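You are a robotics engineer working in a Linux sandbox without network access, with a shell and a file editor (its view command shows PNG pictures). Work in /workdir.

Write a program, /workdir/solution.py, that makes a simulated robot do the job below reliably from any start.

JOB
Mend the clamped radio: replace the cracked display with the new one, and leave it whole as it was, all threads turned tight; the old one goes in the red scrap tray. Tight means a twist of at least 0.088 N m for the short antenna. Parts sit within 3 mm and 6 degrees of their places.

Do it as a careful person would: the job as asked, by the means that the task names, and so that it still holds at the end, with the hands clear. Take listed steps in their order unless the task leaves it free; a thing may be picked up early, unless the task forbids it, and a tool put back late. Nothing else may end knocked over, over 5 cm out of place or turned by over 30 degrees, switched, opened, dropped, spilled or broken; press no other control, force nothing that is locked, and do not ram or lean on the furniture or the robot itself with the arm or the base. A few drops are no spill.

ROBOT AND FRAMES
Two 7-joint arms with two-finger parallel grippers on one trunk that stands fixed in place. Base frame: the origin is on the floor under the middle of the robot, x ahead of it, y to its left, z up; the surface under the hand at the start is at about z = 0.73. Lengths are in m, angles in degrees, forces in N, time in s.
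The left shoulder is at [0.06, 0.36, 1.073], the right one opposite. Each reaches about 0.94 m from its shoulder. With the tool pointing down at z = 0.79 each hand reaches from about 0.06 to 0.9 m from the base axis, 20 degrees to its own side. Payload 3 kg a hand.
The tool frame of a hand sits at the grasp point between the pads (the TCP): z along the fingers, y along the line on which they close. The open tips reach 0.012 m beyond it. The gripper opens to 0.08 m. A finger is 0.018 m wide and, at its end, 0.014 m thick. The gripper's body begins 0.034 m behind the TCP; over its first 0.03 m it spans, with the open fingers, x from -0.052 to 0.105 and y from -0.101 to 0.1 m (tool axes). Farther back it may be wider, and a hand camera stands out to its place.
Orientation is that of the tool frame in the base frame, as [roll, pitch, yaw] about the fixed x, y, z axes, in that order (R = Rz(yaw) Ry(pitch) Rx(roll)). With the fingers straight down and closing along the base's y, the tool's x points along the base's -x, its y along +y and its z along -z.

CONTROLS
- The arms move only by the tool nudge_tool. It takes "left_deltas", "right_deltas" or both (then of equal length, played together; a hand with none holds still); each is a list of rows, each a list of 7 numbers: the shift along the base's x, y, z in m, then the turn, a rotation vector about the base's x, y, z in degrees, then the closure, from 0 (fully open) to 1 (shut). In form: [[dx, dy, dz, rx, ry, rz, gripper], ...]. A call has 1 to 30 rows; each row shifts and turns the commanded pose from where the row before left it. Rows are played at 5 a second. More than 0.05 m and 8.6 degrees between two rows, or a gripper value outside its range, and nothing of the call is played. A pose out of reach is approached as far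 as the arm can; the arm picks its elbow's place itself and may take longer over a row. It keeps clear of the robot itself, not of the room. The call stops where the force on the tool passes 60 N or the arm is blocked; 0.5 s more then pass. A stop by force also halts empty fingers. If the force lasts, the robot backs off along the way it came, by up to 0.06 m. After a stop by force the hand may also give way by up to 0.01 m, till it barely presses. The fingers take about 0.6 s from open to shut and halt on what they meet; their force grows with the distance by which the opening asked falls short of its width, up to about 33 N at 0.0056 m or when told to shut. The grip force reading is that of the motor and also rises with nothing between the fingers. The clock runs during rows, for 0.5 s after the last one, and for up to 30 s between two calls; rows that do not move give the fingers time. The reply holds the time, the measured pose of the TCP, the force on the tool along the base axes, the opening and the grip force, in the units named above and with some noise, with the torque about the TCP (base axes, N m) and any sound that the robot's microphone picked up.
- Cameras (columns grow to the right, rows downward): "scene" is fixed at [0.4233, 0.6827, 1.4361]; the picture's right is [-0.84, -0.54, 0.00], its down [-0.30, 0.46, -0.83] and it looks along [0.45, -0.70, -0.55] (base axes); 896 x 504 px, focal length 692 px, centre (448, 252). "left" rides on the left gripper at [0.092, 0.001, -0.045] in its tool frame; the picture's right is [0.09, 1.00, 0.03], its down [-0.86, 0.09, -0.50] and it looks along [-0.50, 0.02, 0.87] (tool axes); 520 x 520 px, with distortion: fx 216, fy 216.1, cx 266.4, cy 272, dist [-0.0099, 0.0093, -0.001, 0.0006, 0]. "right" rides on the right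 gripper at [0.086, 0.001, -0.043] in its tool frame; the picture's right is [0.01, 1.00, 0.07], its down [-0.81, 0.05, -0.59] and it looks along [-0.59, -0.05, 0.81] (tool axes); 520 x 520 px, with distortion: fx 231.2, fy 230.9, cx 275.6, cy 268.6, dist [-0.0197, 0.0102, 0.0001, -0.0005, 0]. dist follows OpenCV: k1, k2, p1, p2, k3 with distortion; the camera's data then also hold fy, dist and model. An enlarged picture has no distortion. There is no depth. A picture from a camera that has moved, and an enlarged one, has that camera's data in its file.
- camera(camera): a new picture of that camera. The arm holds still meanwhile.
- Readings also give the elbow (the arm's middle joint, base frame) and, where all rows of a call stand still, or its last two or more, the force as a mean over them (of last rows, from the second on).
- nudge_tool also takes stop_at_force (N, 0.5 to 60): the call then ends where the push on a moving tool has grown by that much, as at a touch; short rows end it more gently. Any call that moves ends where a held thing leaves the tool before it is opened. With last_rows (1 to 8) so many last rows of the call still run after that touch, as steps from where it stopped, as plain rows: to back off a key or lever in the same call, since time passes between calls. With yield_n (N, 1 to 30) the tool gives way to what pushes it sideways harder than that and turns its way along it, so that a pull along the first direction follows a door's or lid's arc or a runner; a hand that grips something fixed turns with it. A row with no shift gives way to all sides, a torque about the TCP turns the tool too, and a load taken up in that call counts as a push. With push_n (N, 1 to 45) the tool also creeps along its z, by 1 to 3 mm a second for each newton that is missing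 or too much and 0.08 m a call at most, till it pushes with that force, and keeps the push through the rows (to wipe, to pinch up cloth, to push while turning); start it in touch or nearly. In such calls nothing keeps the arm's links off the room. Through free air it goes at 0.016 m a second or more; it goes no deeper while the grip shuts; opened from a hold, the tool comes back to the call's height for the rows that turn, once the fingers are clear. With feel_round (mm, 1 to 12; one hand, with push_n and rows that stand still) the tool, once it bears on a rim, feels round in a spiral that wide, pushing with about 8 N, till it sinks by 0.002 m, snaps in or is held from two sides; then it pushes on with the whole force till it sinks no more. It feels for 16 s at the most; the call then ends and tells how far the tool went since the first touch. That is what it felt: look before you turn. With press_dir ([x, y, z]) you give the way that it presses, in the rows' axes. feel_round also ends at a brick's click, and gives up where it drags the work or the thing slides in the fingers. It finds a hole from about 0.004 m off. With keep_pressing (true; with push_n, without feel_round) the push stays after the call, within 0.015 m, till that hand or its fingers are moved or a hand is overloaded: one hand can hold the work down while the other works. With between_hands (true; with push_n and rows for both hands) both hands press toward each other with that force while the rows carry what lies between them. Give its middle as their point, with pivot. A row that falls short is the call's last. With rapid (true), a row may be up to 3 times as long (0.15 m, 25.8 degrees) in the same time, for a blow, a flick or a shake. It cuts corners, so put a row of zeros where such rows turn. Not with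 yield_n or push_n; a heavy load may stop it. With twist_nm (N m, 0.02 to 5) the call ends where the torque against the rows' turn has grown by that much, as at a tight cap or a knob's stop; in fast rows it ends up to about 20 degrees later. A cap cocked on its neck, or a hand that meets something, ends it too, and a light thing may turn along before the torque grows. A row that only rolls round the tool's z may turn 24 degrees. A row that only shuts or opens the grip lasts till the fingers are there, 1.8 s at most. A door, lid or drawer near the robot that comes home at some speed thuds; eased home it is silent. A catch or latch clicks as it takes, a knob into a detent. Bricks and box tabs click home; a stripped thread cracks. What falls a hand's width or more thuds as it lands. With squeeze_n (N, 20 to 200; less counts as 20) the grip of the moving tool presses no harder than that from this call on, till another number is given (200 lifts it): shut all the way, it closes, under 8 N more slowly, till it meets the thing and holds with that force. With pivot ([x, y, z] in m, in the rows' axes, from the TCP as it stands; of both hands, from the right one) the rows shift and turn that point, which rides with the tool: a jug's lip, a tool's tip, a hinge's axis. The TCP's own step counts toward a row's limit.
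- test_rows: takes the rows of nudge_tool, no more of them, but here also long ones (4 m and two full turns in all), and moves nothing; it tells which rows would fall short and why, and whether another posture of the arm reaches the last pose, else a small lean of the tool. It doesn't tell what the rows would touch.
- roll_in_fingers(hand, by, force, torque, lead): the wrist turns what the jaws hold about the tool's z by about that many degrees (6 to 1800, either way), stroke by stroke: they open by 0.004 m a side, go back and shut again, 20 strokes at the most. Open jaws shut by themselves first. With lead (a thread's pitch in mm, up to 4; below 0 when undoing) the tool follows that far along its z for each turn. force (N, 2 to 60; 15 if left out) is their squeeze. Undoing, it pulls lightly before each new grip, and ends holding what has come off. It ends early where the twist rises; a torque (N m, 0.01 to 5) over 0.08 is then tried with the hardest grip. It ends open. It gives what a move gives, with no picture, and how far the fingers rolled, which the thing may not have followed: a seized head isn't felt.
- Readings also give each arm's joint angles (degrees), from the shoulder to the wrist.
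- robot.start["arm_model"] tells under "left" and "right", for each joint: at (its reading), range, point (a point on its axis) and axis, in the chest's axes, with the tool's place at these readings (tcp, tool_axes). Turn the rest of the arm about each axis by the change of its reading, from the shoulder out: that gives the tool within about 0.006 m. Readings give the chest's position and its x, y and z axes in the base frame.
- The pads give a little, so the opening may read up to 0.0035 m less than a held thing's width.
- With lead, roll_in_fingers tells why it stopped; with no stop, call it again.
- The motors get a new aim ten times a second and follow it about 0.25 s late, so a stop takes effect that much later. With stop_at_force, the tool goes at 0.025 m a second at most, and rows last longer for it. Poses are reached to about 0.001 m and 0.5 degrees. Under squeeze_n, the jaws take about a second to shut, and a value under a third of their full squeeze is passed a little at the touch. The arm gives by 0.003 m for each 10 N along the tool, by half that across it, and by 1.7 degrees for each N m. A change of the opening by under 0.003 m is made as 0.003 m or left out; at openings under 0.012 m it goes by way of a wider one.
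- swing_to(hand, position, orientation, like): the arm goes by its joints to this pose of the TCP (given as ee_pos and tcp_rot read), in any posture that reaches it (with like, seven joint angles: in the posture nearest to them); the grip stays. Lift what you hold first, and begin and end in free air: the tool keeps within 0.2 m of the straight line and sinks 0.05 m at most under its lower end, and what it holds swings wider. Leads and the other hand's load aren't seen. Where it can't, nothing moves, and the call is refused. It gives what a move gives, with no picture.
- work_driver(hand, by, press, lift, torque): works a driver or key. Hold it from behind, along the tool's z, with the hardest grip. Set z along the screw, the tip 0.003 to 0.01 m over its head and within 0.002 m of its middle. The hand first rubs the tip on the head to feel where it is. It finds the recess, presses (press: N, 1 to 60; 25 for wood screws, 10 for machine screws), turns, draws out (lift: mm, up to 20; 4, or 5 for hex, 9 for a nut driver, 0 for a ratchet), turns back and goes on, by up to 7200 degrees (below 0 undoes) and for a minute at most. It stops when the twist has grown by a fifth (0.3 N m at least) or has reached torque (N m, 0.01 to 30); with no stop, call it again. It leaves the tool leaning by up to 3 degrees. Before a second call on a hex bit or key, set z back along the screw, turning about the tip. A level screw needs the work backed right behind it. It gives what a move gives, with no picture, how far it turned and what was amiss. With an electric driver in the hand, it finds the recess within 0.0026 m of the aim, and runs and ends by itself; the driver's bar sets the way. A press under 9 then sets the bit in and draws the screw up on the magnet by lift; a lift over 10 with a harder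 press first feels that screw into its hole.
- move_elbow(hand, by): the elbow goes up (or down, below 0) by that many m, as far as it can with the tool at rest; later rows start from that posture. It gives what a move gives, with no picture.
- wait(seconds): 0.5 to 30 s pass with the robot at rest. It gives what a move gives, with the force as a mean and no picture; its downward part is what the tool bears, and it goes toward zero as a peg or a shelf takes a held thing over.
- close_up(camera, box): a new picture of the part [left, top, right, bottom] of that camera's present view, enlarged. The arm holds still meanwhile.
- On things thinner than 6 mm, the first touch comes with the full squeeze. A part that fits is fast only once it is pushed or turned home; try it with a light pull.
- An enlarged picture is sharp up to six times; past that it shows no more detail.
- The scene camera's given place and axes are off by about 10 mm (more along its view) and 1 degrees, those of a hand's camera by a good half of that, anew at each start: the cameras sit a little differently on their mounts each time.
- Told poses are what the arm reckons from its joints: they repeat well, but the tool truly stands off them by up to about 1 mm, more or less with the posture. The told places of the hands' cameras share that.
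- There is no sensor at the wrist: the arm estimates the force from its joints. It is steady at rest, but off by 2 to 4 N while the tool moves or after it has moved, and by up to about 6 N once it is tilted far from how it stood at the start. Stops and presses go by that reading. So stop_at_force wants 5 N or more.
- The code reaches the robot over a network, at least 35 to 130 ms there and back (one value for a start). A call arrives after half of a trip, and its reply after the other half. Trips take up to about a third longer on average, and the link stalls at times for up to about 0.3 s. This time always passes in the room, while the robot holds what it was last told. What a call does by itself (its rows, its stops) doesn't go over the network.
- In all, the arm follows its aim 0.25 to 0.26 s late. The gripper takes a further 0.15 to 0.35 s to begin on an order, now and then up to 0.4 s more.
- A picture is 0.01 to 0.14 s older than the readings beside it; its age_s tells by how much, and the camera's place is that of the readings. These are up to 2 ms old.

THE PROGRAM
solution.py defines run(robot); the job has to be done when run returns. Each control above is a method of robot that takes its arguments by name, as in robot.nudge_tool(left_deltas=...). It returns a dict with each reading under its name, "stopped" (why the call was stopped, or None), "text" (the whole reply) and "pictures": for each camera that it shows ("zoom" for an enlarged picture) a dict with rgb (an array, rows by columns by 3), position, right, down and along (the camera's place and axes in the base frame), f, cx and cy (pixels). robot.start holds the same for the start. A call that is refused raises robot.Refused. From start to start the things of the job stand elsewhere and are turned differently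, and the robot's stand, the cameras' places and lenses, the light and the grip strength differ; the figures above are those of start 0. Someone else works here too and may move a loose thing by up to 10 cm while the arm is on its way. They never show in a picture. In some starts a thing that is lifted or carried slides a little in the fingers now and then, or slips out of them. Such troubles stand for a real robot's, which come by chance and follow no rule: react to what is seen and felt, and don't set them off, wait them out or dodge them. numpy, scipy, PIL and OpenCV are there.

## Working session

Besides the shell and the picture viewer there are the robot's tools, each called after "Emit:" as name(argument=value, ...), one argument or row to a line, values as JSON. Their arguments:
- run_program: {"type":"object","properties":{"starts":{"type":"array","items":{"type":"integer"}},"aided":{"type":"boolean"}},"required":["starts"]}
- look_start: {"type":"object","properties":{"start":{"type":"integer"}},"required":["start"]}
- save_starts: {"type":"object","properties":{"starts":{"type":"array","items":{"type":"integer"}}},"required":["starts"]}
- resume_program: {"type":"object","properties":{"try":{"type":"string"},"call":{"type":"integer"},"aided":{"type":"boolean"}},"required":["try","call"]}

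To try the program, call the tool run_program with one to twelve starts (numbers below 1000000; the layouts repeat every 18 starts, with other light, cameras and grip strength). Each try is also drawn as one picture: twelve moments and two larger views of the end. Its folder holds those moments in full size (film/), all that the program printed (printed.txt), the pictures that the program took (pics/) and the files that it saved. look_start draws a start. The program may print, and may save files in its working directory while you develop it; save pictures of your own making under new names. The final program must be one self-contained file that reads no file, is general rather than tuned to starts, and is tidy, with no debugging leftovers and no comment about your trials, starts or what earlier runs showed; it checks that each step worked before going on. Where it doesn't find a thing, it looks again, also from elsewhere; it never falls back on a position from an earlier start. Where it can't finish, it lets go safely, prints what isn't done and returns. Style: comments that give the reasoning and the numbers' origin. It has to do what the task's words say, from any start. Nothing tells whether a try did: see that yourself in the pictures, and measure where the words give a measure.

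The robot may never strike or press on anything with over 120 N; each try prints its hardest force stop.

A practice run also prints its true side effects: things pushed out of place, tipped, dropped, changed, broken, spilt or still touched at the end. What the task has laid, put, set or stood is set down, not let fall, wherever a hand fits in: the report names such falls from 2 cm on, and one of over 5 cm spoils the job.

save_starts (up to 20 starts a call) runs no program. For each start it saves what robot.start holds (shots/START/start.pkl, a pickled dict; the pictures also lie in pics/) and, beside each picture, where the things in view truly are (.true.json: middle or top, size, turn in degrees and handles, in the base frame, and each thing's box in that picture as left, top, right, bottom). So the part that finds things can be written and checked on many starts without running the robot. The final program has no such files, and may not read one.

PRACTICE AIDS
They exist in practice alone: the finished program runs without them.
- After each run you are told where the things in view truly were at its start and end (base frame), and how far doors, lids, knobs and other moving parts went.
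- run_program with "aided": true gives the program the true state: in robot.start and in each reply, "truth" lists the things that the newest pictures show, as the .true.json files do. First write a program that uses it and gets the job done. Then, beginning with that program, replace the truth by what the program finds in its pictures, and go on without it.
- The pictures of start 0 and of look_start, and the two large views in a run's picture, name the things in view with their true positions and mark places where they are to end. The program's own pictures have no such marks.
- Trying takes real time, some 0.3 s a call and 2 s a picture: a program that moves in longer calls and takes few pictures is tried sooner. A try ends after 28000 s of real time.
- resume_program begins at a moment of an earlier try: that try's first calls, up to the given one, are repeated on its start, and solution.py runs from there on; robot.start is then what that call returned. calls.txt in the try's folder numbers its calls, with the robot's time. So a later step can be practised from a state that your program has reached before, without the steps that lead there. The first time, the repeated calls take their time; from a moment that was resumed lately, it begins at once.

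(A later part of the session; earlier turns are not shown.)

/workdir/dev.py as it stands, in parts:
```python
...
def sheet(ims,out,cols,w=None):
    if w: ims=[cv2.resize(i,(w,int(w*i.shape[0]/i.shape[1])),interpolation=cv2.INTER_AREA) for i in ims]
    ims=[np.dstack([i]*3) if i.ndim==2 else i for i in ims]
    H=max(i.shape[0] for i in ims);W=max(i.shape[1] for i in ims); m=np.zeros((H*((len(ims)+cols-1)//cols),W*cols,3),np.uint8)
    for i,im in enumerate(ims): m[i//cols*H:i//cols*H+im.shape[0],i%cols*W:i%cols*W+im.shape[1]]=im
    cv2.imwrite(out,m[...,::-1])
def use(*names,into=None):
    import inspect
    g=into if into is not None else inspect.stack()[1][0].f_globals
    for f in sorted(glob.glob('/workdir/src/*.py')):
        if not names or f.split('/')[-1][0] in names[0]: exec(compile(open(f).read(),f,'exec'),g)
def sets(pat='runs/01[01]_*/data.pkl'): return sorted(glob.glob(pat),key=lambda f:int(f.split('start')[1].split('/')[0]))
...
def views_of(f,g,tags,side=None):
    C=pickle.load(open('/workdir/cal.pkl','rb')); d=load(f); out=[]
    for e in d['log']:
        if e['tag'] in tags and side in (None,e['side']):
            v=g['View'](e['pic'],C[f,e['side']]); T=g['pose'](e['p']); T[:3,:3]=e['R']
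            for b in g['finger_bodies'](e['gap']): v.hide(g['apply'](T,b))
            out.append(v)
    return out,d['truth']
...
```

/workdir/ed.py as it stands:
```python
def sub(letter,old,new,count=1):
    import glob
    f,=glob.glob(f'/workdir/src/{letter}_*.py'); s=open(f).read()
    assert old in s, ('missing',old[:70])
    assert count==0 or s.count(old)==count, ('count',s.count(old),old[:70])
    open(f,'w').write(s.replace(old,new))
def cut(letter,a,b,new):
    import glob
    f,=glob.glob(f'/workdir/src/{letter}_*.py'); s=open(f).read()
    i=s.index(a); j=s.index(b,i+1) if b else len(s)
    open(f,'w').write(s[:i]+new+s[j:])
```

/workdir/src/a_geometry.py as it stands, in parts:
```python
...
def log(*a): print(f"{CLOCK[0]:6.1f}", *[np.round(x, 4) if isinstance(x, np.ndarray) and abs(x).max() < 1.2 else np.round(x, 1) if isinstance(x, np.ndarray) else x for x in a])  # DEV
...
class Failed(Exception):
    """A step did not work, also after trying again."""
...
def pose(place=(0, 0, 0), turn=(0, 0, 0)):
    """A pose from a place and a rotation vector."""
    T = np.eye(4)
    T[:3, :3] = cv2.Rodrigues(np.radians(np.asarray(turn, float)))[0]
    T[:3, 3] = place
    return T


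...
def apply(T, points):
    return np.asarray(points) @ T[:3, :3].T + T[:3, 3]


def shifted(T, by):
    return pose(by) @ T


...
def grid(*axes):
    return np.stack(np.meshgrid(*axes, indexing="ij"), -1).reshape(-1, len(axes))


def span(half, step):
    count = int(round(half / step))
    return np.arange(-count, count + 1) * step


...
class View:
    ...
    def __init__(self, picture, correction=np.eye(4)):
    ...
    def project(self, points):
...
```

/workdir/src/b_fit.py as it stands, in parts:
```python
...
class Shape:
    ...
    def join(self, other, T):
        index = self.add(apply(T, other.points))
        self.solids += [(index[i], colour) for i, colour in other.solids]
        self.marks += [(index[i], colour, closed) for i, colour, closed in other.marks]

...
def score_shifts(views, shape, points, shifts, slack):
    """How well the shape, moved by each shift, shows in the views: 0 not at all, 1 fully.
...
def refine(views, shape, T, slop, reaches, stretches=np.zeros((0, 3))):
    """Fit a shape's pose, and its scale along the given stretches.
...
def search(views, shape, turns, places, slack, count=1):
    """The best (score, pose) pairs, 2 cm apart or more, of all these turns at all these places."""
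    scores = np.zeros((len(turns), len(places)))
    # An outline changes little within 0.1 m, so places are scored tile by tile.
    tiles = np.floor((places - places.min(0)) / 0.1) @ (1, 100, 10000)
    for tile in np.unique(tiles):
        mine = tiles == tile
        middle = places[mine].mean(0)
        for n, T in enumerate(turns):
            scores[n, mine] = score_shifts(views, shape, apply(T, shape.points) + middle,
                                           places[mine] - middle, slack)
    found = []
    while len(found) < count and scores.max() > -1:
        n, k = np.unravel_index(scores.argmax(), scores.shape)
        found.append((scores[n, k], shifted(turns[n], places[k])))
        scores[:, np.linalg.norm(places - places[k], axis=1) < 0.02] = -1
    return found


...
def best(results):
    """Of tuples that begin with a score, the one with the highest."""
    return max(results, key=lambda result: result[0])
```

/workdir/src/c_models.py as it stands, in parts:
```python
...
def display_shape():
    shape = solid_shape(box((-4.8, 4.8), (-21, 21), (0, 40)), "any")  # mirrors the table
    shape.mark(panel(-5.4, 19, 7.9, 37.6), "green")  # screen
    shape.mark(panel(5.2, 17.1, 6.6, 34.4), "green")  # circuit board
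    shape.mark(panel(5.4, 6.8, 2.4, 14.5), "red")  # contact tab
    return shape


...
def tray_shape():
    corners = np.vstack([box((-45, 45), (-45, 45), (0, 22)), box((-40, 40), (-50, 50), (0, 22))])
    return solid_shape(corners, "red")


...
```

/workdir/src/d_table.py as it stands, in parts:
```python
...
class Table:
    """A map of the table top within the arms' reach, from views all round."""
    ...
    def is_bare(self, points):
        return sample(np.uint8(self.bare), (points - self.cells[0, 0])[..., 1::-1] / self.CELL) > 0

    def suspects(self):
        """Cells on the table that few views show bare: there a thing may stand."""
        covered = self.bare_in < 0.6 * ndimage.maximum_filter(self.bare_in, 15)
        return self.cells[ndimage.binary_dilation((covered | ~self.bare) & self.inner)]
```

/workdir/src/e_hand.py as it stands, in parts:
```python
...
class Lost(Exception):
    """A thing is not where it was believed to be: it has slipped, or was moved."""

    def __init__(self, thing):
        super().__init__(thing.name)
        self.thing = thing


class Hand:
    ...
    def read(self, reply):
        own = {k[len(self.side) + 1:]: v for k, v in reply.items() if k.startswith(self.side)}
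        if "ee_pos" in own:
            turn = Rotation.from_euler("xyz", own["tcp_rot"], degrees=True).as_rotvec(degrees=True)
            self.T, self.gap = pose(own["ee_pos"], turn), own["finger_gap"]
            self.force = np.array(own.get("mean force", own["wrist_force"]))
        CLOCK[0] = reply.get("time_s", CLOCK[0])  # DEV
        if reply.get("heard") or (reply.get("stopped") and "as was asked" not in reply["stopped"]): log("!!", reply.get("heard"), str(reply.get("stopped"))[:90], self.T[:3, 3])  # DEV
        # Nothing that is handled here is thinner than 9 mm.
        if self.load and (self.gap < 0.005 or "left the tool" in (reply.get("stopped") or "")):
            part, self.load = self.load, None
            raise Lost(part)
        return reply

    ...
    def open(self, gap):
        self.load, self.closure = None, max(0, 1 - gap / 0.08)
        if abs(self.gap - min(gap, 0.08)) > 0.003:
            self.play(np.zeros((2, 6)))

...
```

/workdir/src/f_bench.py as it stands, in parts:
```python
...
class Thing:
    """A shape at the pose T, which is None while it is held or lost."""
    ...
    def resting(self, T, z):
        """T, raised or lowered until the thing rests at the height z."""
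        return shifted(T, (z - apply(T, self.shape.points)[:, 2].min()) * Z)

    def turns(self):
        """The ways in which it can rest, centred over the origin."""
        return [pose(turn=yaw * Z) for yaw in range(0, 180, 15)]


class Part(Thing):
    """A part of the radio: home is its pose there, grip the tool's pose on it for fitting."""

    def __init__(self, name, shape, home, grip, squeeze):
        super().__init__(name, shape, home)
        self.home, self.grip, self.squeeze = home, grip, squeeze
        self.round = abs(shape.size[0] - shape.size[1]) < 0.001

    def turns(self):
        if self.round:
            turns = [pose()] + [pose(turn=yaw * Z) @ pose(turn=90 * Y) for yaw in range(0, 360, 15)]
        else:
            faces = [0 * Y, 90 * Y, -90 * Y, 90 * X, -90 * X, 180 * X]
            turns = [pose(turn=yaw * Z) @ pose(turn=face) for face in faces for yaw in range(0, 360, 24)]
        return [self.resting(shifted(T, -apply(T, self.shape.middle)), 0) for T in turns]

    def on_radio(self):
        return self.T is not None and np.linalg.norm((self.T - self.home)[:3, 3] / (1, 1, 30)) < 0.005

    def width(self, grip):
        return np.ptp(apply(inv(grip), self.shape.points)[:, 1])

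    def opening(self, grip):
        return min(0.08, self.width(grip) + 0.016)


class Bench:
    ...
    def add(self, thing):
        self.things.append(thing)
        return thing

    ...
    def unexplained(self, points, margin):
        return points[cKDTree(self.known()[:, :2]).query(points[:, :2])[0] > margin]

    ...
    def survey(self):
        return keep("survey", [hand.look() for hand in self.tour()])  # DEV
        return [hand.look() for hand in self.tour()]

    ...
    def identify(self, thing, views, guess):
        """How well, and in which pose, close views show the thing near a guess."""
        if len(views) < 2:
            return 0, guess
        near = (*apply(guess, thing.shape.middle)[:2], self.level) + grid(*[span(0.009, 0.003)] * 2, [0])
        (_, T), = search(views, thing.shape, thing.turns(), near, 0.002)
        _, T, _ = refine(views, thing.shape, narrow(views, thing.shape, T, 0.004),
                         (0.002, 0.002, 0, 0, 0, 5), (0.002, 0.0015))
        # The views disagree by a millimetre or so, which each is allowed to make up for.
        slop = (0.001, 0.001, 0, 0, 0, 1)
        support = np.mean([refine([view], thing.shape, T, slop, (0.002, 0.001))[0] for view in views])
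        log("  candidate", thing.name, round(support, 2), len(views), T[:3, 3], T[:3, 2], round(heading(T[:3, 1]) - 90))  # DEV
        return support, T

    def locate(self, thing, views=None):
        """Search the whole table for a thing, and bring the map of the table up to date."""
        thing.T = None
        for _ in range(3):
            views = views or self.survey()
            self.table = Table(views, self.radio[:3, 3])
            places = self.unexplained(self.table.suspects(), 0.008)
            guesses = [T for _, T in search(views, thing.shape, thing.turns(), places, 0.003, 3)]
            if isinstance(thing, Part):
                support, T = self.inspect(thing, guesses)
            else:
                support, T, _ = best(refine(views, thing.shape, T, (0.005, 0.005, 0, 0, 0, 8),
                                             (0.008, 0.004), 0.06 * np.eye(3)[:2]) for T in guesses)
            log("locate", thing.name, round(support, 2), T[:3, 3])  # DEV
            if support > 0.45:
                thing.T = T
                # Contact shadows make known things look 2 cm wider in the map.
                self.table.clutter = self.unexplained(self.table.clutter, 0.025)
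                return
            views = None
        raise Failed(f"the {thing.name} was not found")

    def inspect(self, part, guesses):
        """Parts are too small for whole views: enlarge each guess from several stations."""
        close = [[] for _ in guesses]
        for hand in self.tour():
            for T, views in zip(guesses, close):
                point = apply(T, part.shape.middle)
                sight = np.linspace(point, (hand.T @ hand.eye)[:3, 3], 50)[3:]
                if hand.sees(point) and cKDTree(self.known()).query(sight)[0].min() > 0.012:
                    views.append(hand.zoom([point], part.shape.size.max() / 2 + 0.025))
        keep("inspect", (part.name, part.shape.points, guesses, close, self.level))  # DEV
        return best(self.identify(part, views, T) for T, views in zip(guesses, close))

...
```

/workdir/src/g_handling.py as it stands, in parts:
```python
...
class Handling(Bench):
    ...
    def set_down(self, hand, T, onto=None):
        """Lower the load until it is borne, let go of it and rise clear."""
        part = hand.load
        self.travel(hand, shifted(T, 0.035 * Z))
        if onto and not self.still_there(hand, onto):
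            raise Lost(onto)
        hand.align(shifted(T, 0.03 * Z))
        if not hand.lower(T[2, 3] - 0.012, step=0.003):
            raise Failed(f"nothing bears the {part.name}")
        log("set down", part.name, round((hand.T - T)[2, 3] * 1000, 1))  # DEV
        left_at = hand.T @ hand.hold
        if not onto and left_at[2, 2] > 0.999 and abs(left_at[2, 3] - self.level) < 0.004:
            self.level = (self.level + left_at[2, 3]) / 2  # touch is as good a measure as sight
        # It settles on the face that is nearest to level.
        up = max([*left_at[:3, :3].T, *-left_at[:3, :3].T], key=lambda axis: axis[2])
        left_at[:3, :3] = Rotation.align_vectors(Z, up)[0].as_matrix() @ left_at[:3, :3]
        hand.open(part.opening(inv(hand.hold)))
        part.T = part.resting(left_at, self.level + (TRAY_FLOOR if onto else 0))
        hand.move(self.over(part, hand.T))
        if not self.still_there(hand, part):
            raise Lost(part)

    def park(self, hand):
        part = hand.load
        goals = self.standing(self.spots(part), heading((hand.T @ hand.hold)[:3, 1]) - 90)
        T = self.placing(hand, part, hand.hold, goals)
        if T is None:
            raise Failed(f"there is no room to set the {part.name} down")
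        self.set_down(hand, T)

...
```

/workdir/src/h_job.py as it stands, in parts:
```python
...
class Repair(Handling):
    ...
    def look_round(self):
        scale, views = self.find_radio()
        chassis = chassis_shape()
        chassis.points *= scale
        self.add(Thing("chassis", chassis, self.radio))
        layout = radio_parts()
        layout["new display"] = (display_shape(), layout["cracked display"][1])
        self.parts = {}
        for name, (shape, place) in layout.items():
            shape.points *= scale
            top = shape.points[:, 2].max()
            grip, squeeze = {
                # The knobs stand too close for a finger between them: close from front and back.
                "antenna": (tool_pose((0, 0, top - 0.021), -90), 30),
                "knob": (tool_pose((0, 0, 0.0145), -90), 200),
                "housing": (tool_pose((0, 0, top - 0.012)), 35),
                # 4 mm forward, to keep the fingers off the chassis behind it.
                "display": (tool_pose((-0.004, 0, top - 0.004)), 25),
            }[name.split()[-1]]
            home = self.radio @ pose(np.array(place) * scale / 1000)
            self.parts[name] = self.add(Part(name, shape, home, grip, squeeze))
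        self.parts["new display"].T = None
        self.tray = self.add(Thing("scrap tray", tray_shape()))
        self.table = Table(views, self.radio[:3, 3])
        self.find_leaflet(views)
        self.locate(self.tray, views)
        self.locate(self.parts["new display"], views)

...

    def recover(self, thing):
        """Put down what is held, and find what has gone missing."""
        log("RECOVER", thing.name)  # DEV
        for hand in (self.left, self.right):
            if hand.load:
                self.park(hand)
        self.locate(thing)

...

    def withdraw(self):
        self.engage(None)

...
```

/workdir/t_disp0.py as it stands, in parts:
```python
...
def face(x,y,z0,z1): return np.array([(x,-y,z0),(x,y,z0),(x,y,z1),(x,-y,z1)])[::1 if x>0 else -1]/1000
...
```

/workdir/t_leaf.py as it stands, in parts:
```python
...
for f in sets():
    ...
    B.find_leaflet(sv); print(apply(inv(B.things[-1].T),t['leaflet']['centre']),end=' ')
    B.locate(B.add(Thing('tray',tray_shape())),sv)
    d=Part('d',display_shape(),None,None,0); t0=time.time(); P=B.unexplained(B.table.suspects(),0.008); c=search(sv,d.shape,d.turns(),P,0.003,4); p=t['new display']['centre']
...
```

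```bash
cd /workdir && python - <<'E'
from ed import *
cut('f','''    def turns(self):
        """The ways''','class Part(Thing)','''    def turns(self, rough):
        """The ways in which it can rest, centred over the origin."""
        return [pose(turn=yaw * Z) for yaw in range(0, 180, 10)]


''')
cut('f','''    def turns(self):
        if self.round''','    def on_radio','''    def turns(self, rough):
        """Roughly, a part looks the same from both ends."""
        faces = [0 * Y, 90 * Y] if self.round else [0 * Y, 90 * Y, 90 * X, -90 * Y, -90 * X, 180 * X]
        turns = [pose(turn=yaw * Z) @ pose(turn=face) for face in faces[:3 if rough else 6]
                 for yaw in range(0, 180 if rough else 360, 10 if self.round else 20)
                 if not self.round or face.any() or not yaw]
        return [self.resting(shifted(T, -apply(T, self.shape.middle)), 0) for T in turns]

''')
cut('f','    def locate(','    def inspect(','''    def guesses(self, thing, views, near, earlier):
        """Poses at which whole views suggest the thing.

        First come those that match best, lie near a point, and cover what was bare earlier.
        """
        def promise(result):
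            middle = apply(result[1], thing.shape.middle)
            return result[0] - 0.6 * np.linalg.norm((middle - near)[:2]) + 0.2 * earlier.is_bare(middle)

        places = self.unexplained(self.table.suspects(), 0.006)
        found = search(views, thing.shape, thing.turns(rough=True), places, 0.003, 25)
        return [T for _, T in sorted(found, key=promise, reverse=True)]

    def locate(self, thing, near, views=None):
        """Search the whole table for a thing, and bring the map of the table up to date."""
        thing.T, earlier = None, self.table
        for count in (4, 8, 12):
            views = views or self.survey()
            self.table = Table(views, (*self.radio[:2, 3], self.level))
            guesses = self.guesses(thing, views, near, earlier)[:count]
            if isinstance(thing, Part):
                support, T = self.inspect(thing, guesses)
            else:
                support, T, scale = best(refine(views, thing.shape, T, (0.005, 0.005, 0, 0, 0, 8),
                                                (0.008, 0.004), 0.06 * np.eye(3)[:2]) for T in guesses)
            log("locate", thing.name, round(support, 2), T[:3, 3])  # DEV
            if support > 0.45:
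                thing.T = T
                # Contact shadows make known things look 2 cm wider in the map.
                self.table.clutter = self.unexplained(self.table.clutter, 0.025)
                return
            views = None
        raise Failed(f"the {thing.name} was not found")

''')
sub('f','''grid(*[span(0.009, 0.003)] * 2, [0])
        (_, T), = search(views, thing.shape, thing.turns(), near, 0.002)''','''grid(*[span(0.018, 0.003)] * 2, [0])
        (_, T), = search(views, thing.shape, thing.turns(rough=False), near, 0.002)''')
sub('b','''pairs, 2 cm apart''','''pairs, 3 cm apart''')
sub('b','''axis=1) < 0.02] = -1''','''axis=1) < 0.03] = -1''')
sub('h','''        self.locate(self.tray, views)
        self.locate(self.parts["new display"], views)''','''        for thing in (self.tray, self.parts["new display"]):
            self.locate(thing, self.radio[:3, 3], views)''')
sub('e','''    def __init__(self, thing):
        super().__init__(thing.name)
        self.thing = thing''','''    def __init__(self, thing, hand):
        super().__init__(thing.name)
        self.thing, self.near = thing, hand.T[:3, 3]''')
sub('e','Lost(part)','Lost(part, self)',0); sub('g','Lost(part)','Lost(part, hand)',0); sub('g','Lost(onto)','Lost(onto, hand)'); sub('h','Lost(part)','Lost(part, hand)',0)
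cut('h','    def recover(','    def withdraw','''    def recover(self, lost):
        """Put down what is held, and find what has gone missing."""
        log("RECOVER", lost)  # DEV
        for hand in (self.left, self.right):
            if hand.load:
                self.park(hand)
        self.locate(lost.thing, lost.near)

    def persist(self, step, *names):
        lost = None
        for _ in range(6):
            try:
                if lost:
                    self.recover(lost)
                return step(*names)
            except Lost as error:
                lost = error
        raise Failed(f"the {lost} got lost again and again")

''')
s=open('t_leaf.py').read()
s=s[:s.index("    B.locate(")]+'''    B.locate(B.add(Thing('tray',tray_shape())),B.radio[:3,3],sv)
    d=Part('d',display_shape(),None,None,0); t0=time.time(); c=B.guesses(d,sv,B.radio[:3,3],B.table)[:8]; p=t['new display']['centre']
    print(f" | {time.time()-t0:.1f}s "+' '.join(f"{np.linalg.norm(apply(T,d.shape.middle)[:2]-p[:2])*1000:.0f}" for T in c))
'''
open('t_leaf.py','w').write(s)
E
python t_leaf.py | sed 's/.*|//'
```

```text
('leaflet', np.float64(0.72)) [0.1011 0.0055 0.133 ] Traceback (most recent call last):
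  File "/workdir/t_leaf.py", line 7, in <module>
    B.locate(B.add(Thing('tray',tray_shape())),B.radio[:3,3],sv)
    ~~~~~~~~^^^^^^^^^^^^^^^^^^^^^^^^^^^^^^^^^^^^^^^^^^^^^^^^^^^^
  File "/workdir/src/f_bench.py", line 219, in locate
    guesses = self.guesses(thing, views, near, earlier)[:count]
              ~~~~~~~~~~~~^^^^^^^^^^^^^^^^^^^^^^^^^^^^^
  File "/workdir/src/f_bench.py", line 211, in guesses
    return [T for _, T in sorted(found, key=promise, reverse=True)]
                          ~~~~~~^^^^^^^^^^^^^^^^^^^^^^^^^^^^^^^^^^
  File "/workdir/src/f_bench.py", line 207, in promise
    return result[0] - 0.6 * np.linalg.norm((middle - near)[:2]) + 0.2 * earlier.is_bare(middle)
                                                                         ~~~~~~~~~~~~~~~^^^^^^^^
  File "/workdir/src/d_table.py", line 56, in is_bare
    return sample(np.uint8(self.bare), (points - self.cells[0, 0])[..., 1::-1] / self.CELL) > 0
           ~~~~~~^^^^^^^^^^^^^^^^^^^^^^^^^^^^^^^^^^^^^^^^^^^^^^^^^^^^^^^^^^^^^^^^^^^^^^^^^^
  File "/workdir/src/a_geometry.py", line 170, in sample
    return values.reshape(-1, *image.shape[2:])[:count].reshape(*np.shape(pixels)[:-1], *image.shape[2:])
           ~~~~~~~~~~~~~~~~~~~~~~~~~~~~~~~~~~~~~~~~~~~~~~~~~~~~^^^^^^^^^^^^^^^^^^^^^^^^^^^^^^^^^^^^^^^^^^
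TypeError: reshape() takes exactly 1 argument (0 given)
```

```bash
cd /workdir && python - <<'E'
from ed import *
sub('a',".reshape(*np.shape(pixels)[:-1], *image.shape[2:])",".reshape(np.shape(pixels)[:-1] + image.shape[2:])")
E
python t_leaf.py | sed 's/.*|//'
```

```text
 6.5s 300 229 0 499 333 139 146 208
 7.4s 128 165 106 289 451 4 169 253
 4.5s 1 124 128 151 394 79 145 82
 7.2s 234 48 255 269 282 260 3 131
 7.6s 267 2 168 39 242 561 160 449
 7.3s 128 282 139 460 103 490 165 119
 7.4s 203 255 233 478 139 128 405 450
 4.8s 433 265 359 104 556 91 311 258
 6.1s 1 89 72 176 213 479 504 133
 5.2s 0 164 184 409 127 473 91 163
 7.1s 2 144 518 105 211 185 135 211
 5.6s 223 2 255 102 472 76 100 417
 4.8s 134 234 258 105 103 239 2 269
 10.4s 3 360 390 378 193 276 371 136
 6.4s 386 86 4 163 385 84 198 525
 7.8s 358 2 163 195 184 236 402 96
```

```bash
cd /workdir && python - <<'E'
from ed import *
sub('f',"""            return result[0] - 0.6 * np.linalg.norm((middle - near)[:2]) + 0.2 * earlier.is_bare(middle)
""","""            covers = 0 if self.table.is_bare(middle) else 0.4 if earlier.is_bare(middle) else 0.2
            return result[0] + covers - 0.6 * np.linalg.norm((middle - near)[:2])
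""")
E
python t_leaf.py | sed 's/.*|//'
```

```text
 6.4s 0 499 333 139 208 314 285 619
 7.4s 106 4 169 253 119 182 297 202
 4.3s 1 151 79 145 82 312 144 79
 7.1s 234 48 269 282 260 3 131 284
 7.6s 2 242 160 449 294 204 149 264
 7.0s 139 460 103 165 119 24 386 87
 7.0s 139 225 94 202 260 3 85 143
 4.4s 265 359 91 311 258 284 307 446
 5.7s 1 133 485 206 139 152 166 210
 5.0s 0 409 127 91 163 153 105 163
 6.5s 2 144 518 105 211 185 135 211
 5.3s 2 255 102 76 100 95 339 140
 4.7s 2 269 168 198 223 200 385 137
 10.1s 3 193 276 371 136 129 304 356
 5.8s 386 86 4 163 84 198 525 176
 7.6s 358 2 195 184 236 96 299 291
```

```bash
cd /workdir && cat > t_d.py <<'E'
from dev import *; use('abcdef'); ims=[]
for f in [sets()[i] for i in (1,3,5,6,7)]:
    sv,t=views_of(f,globals(),['survey']); sv=sv[:1]+sv[2:]; d=t['new display']; z=d['foot_top_z'][0]; h=t['radio housing']
    sh=display_shape(); sh.points*=[1,1,d['size'][2]/.04]; T=pose([*d['centre'][:2],z],(d['yaw']+90)*Z)
    print([[round(float(score_shifts([v],sh,apply(T,sh.points),np.zeros((1,3)),sl)[0]),2) for v in sv] for sl in (0.003,0.005)])
    tb=Table(sv,np.array([*h['centre'][:2],z]))
    for v in sv:
        ims.append(cv2.resize(cv2.getRectSubPix(v.rgb,(70,70),tuple(v.project(d['centre']).tolist())),(210,210),interpolation=cv2.INTER_CUBIC))
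    ij=((d['centre']-tb.cells[0,0])/0.005)[1::-1]
    ims.append(cv2.resize(cv2.getRectSubPix(np.uint8(tb.bare_in*50),(35,35),tuple(ij.round().tolist())),(210,210),interpolation=0))
sheet(ims,'pics/a.png',6)
E
python t_d.py
```

```text
[[0.28, 0.27, 0.44, 0.3, 0.32], [0.28, 0.28, 0.41, 0.16, 0.36]]
[[-0.07, 0.18, 0.44, 0.42, 0.4], [-0.1, 0.25, 0.49, 0.4, 0.43]]
[[0.37, 0.32, -0.02, 0.27, 0.59], [0.37, 0.33, -0.06, 0.27, 0.63]]
[[0.41, 0.07, 0.4, 0.27, 0.33], [0.48, 0.12, 0.46, 0.32, 0.36]]
[[0.45, 0.14, 0.2, 0.35, 0.36], [0.5, 0.16, 0.21, 0.32, 0.4]]
```

View /workdir/pics/a.png

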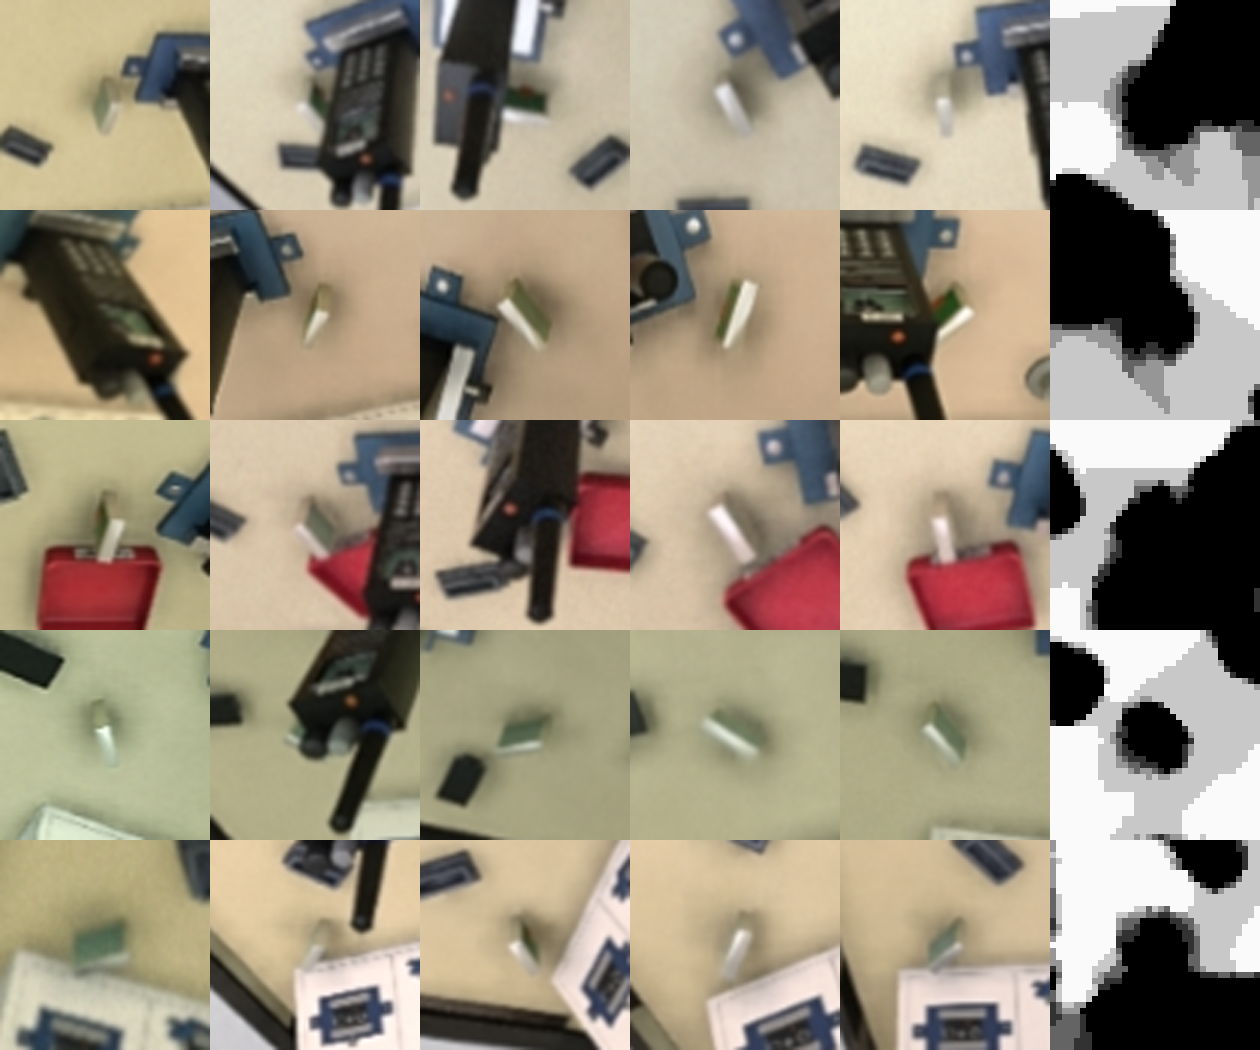

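```bash
cd /workdir && ls && wc -l src/*.py && cat build.py ed.py dev.py
```

```text
build.py
cal.pkl
dev.py
ed.py
layouts.py
mont.py
pics
radio.pkl
runs
sfm.pkl
shots
show.sh
solution.py
src
start0
t_bias.py
t_cal.py
t_d.py
t_disp0.py
t_find.py
t_leaf.py
t_pad0.py
t_pad1.py
t_radio0.py
t_sfm.py
t_table.py
x_base.py
x_collect.py
  170 src/a_geometry.py
  240 src/b_fit.py
  131 src/c_models.py
   61 src/d_table.py
  223 src/e_hand.py
  260 src/f_bench.py
  159 src/g_handling.py
  209 src/h_job.py
 1453 total
import glob,sys
s=''.join(open(f).read() for f in sorted(glob.glob('/workdir/src/*.py')))
if 'final' in sys.argv: s=''.join(l for l in s.splitlines(True) if not l.rstrip().endswith('# DEV'))
for a in sys.argv[1:]:
    if a.endswith('.py'): s+='\n\n'+open(a).read()
compile(s,'solution.py','exec'); open('/workdir/solution.py','w').write(s); print(len(s.splitlines()),'lines')
def sub(letter,old,new,count=1):
    import glob
    f,=glob.glob(f'/workdir/src/{letter}_*.py'); s=open(f).read()
    assert old in s, ('missing',old[:70])
    assert count==0 or s.count(old)==count, ('count',s.count(old),old[:70])
    open(f,'w').write(s.replace(old,new))
def cut(letter,a,b,new):
    import glob
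    f,=glob.glob(f'/workdir/src/{letter}_*.py'); s=open(f).read()
    i=s.index(a); j=s.index(b,i+1) if b else len(s)
    open(f,'w').write(s[:i]+new+s[j:])
import pickle,cv2,glob,numpy as np
def load(f):
    d=pickle.load(open(f,'rb'))
    for e in d['log']: e['pic']['rgb']=cv2.imdecode(e['pic']['rgb'],1)
    return d
def sheet(ims,out,cols,w=None):
    if w: ims=[cv2.resize(i,(w,int(w*i.shape[0]/i.shape[1])),interpolation=cv2.INTER_AREA) for i in ims]
    ims=[np.dstack([i]*3) if i.ndim==2 else i for i in ims]
    H=max(i.shape[0] for i in ims);W=max(i.shape[1] for i in ims); m=np.zeros((H*((len(ims)+cols-1)//cols),W*cols,3),np.uint8)
    for i,im in enumerate(ims): m[i//cols*H:i//cols*H+im.shape[0],i%cols*W:i%cols*W+im.shape[1]]=im
    cv2.imwrite(out,m[...,::-1])
def use(*names,into=None):
    import inspect
    g=into if into is not None else inspect.stack()[1][0].f_globals
    for f in sorted(glob.glob('/workdir/src/*.py')):
        if not names or f.split('/')[-1][0] in names[0]: exec(compile(open(f).read(),f,'exec'),g)
def sets(pat='runs/01[01]_*/data.pkl'): return sorted(glob.glob(pat),key=lambda f:int(f.split('start')[1].split('/')[0]))
np.set_printoptions(precision=4,suppress=True,linewidth=200)
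def draw(view,shape,pts,g,im=None,col=(255,0,0),sp=0.0015):
    im=view.rgb.copy() if im is None else im
    o=g['Outline'](view,shape,pts,sp)
    for u,n in zip(view.project(o.points(pts)),o.outward):
        cv2.line(im,tuple(np.round(u).astype(int).tolist()),tuple(np.round(u+3*n).astype(int).tolist()),col,1)
    return im
def views_of(f,g,tags,side=None):
    C=pickle.load(open('/workdir/cal.pkl','rb')); d=load(f); out=[]
    for e in d['log']:
        if e['tag'] in tags and side in (None,e['side']):
            v=g['View'](e['pic'],C[f,e['side']]); T=g['pose'](e['p']); T[:3,:3]=e['R']
            for b in g['finger_bodies'](e['gap']): v.hide(g['apply'](T,b))
            out.append(v)
    return out,d['truth']
def kept(run,g,tag=None):
    def un(x):
        if isinstance(x,dict) and 'VIEW' in x:
            v=g['View'].__new__(g['View']); v.__dict__.update(x['VIEW']); v.rgb=cv2.imdecode(v.rgb,1); v.usable=cv2.imdecode(v.usable,0); return v
        return [un(y) for y in x] if isinstance(x,list) else x
    f=open(f'{run}/keep.pkl','rb')
    while True:
        try: t,c,x=pickle.load(f)
        except EOFError: return
        if tag in (None,t): yield t,c,un(x)
```

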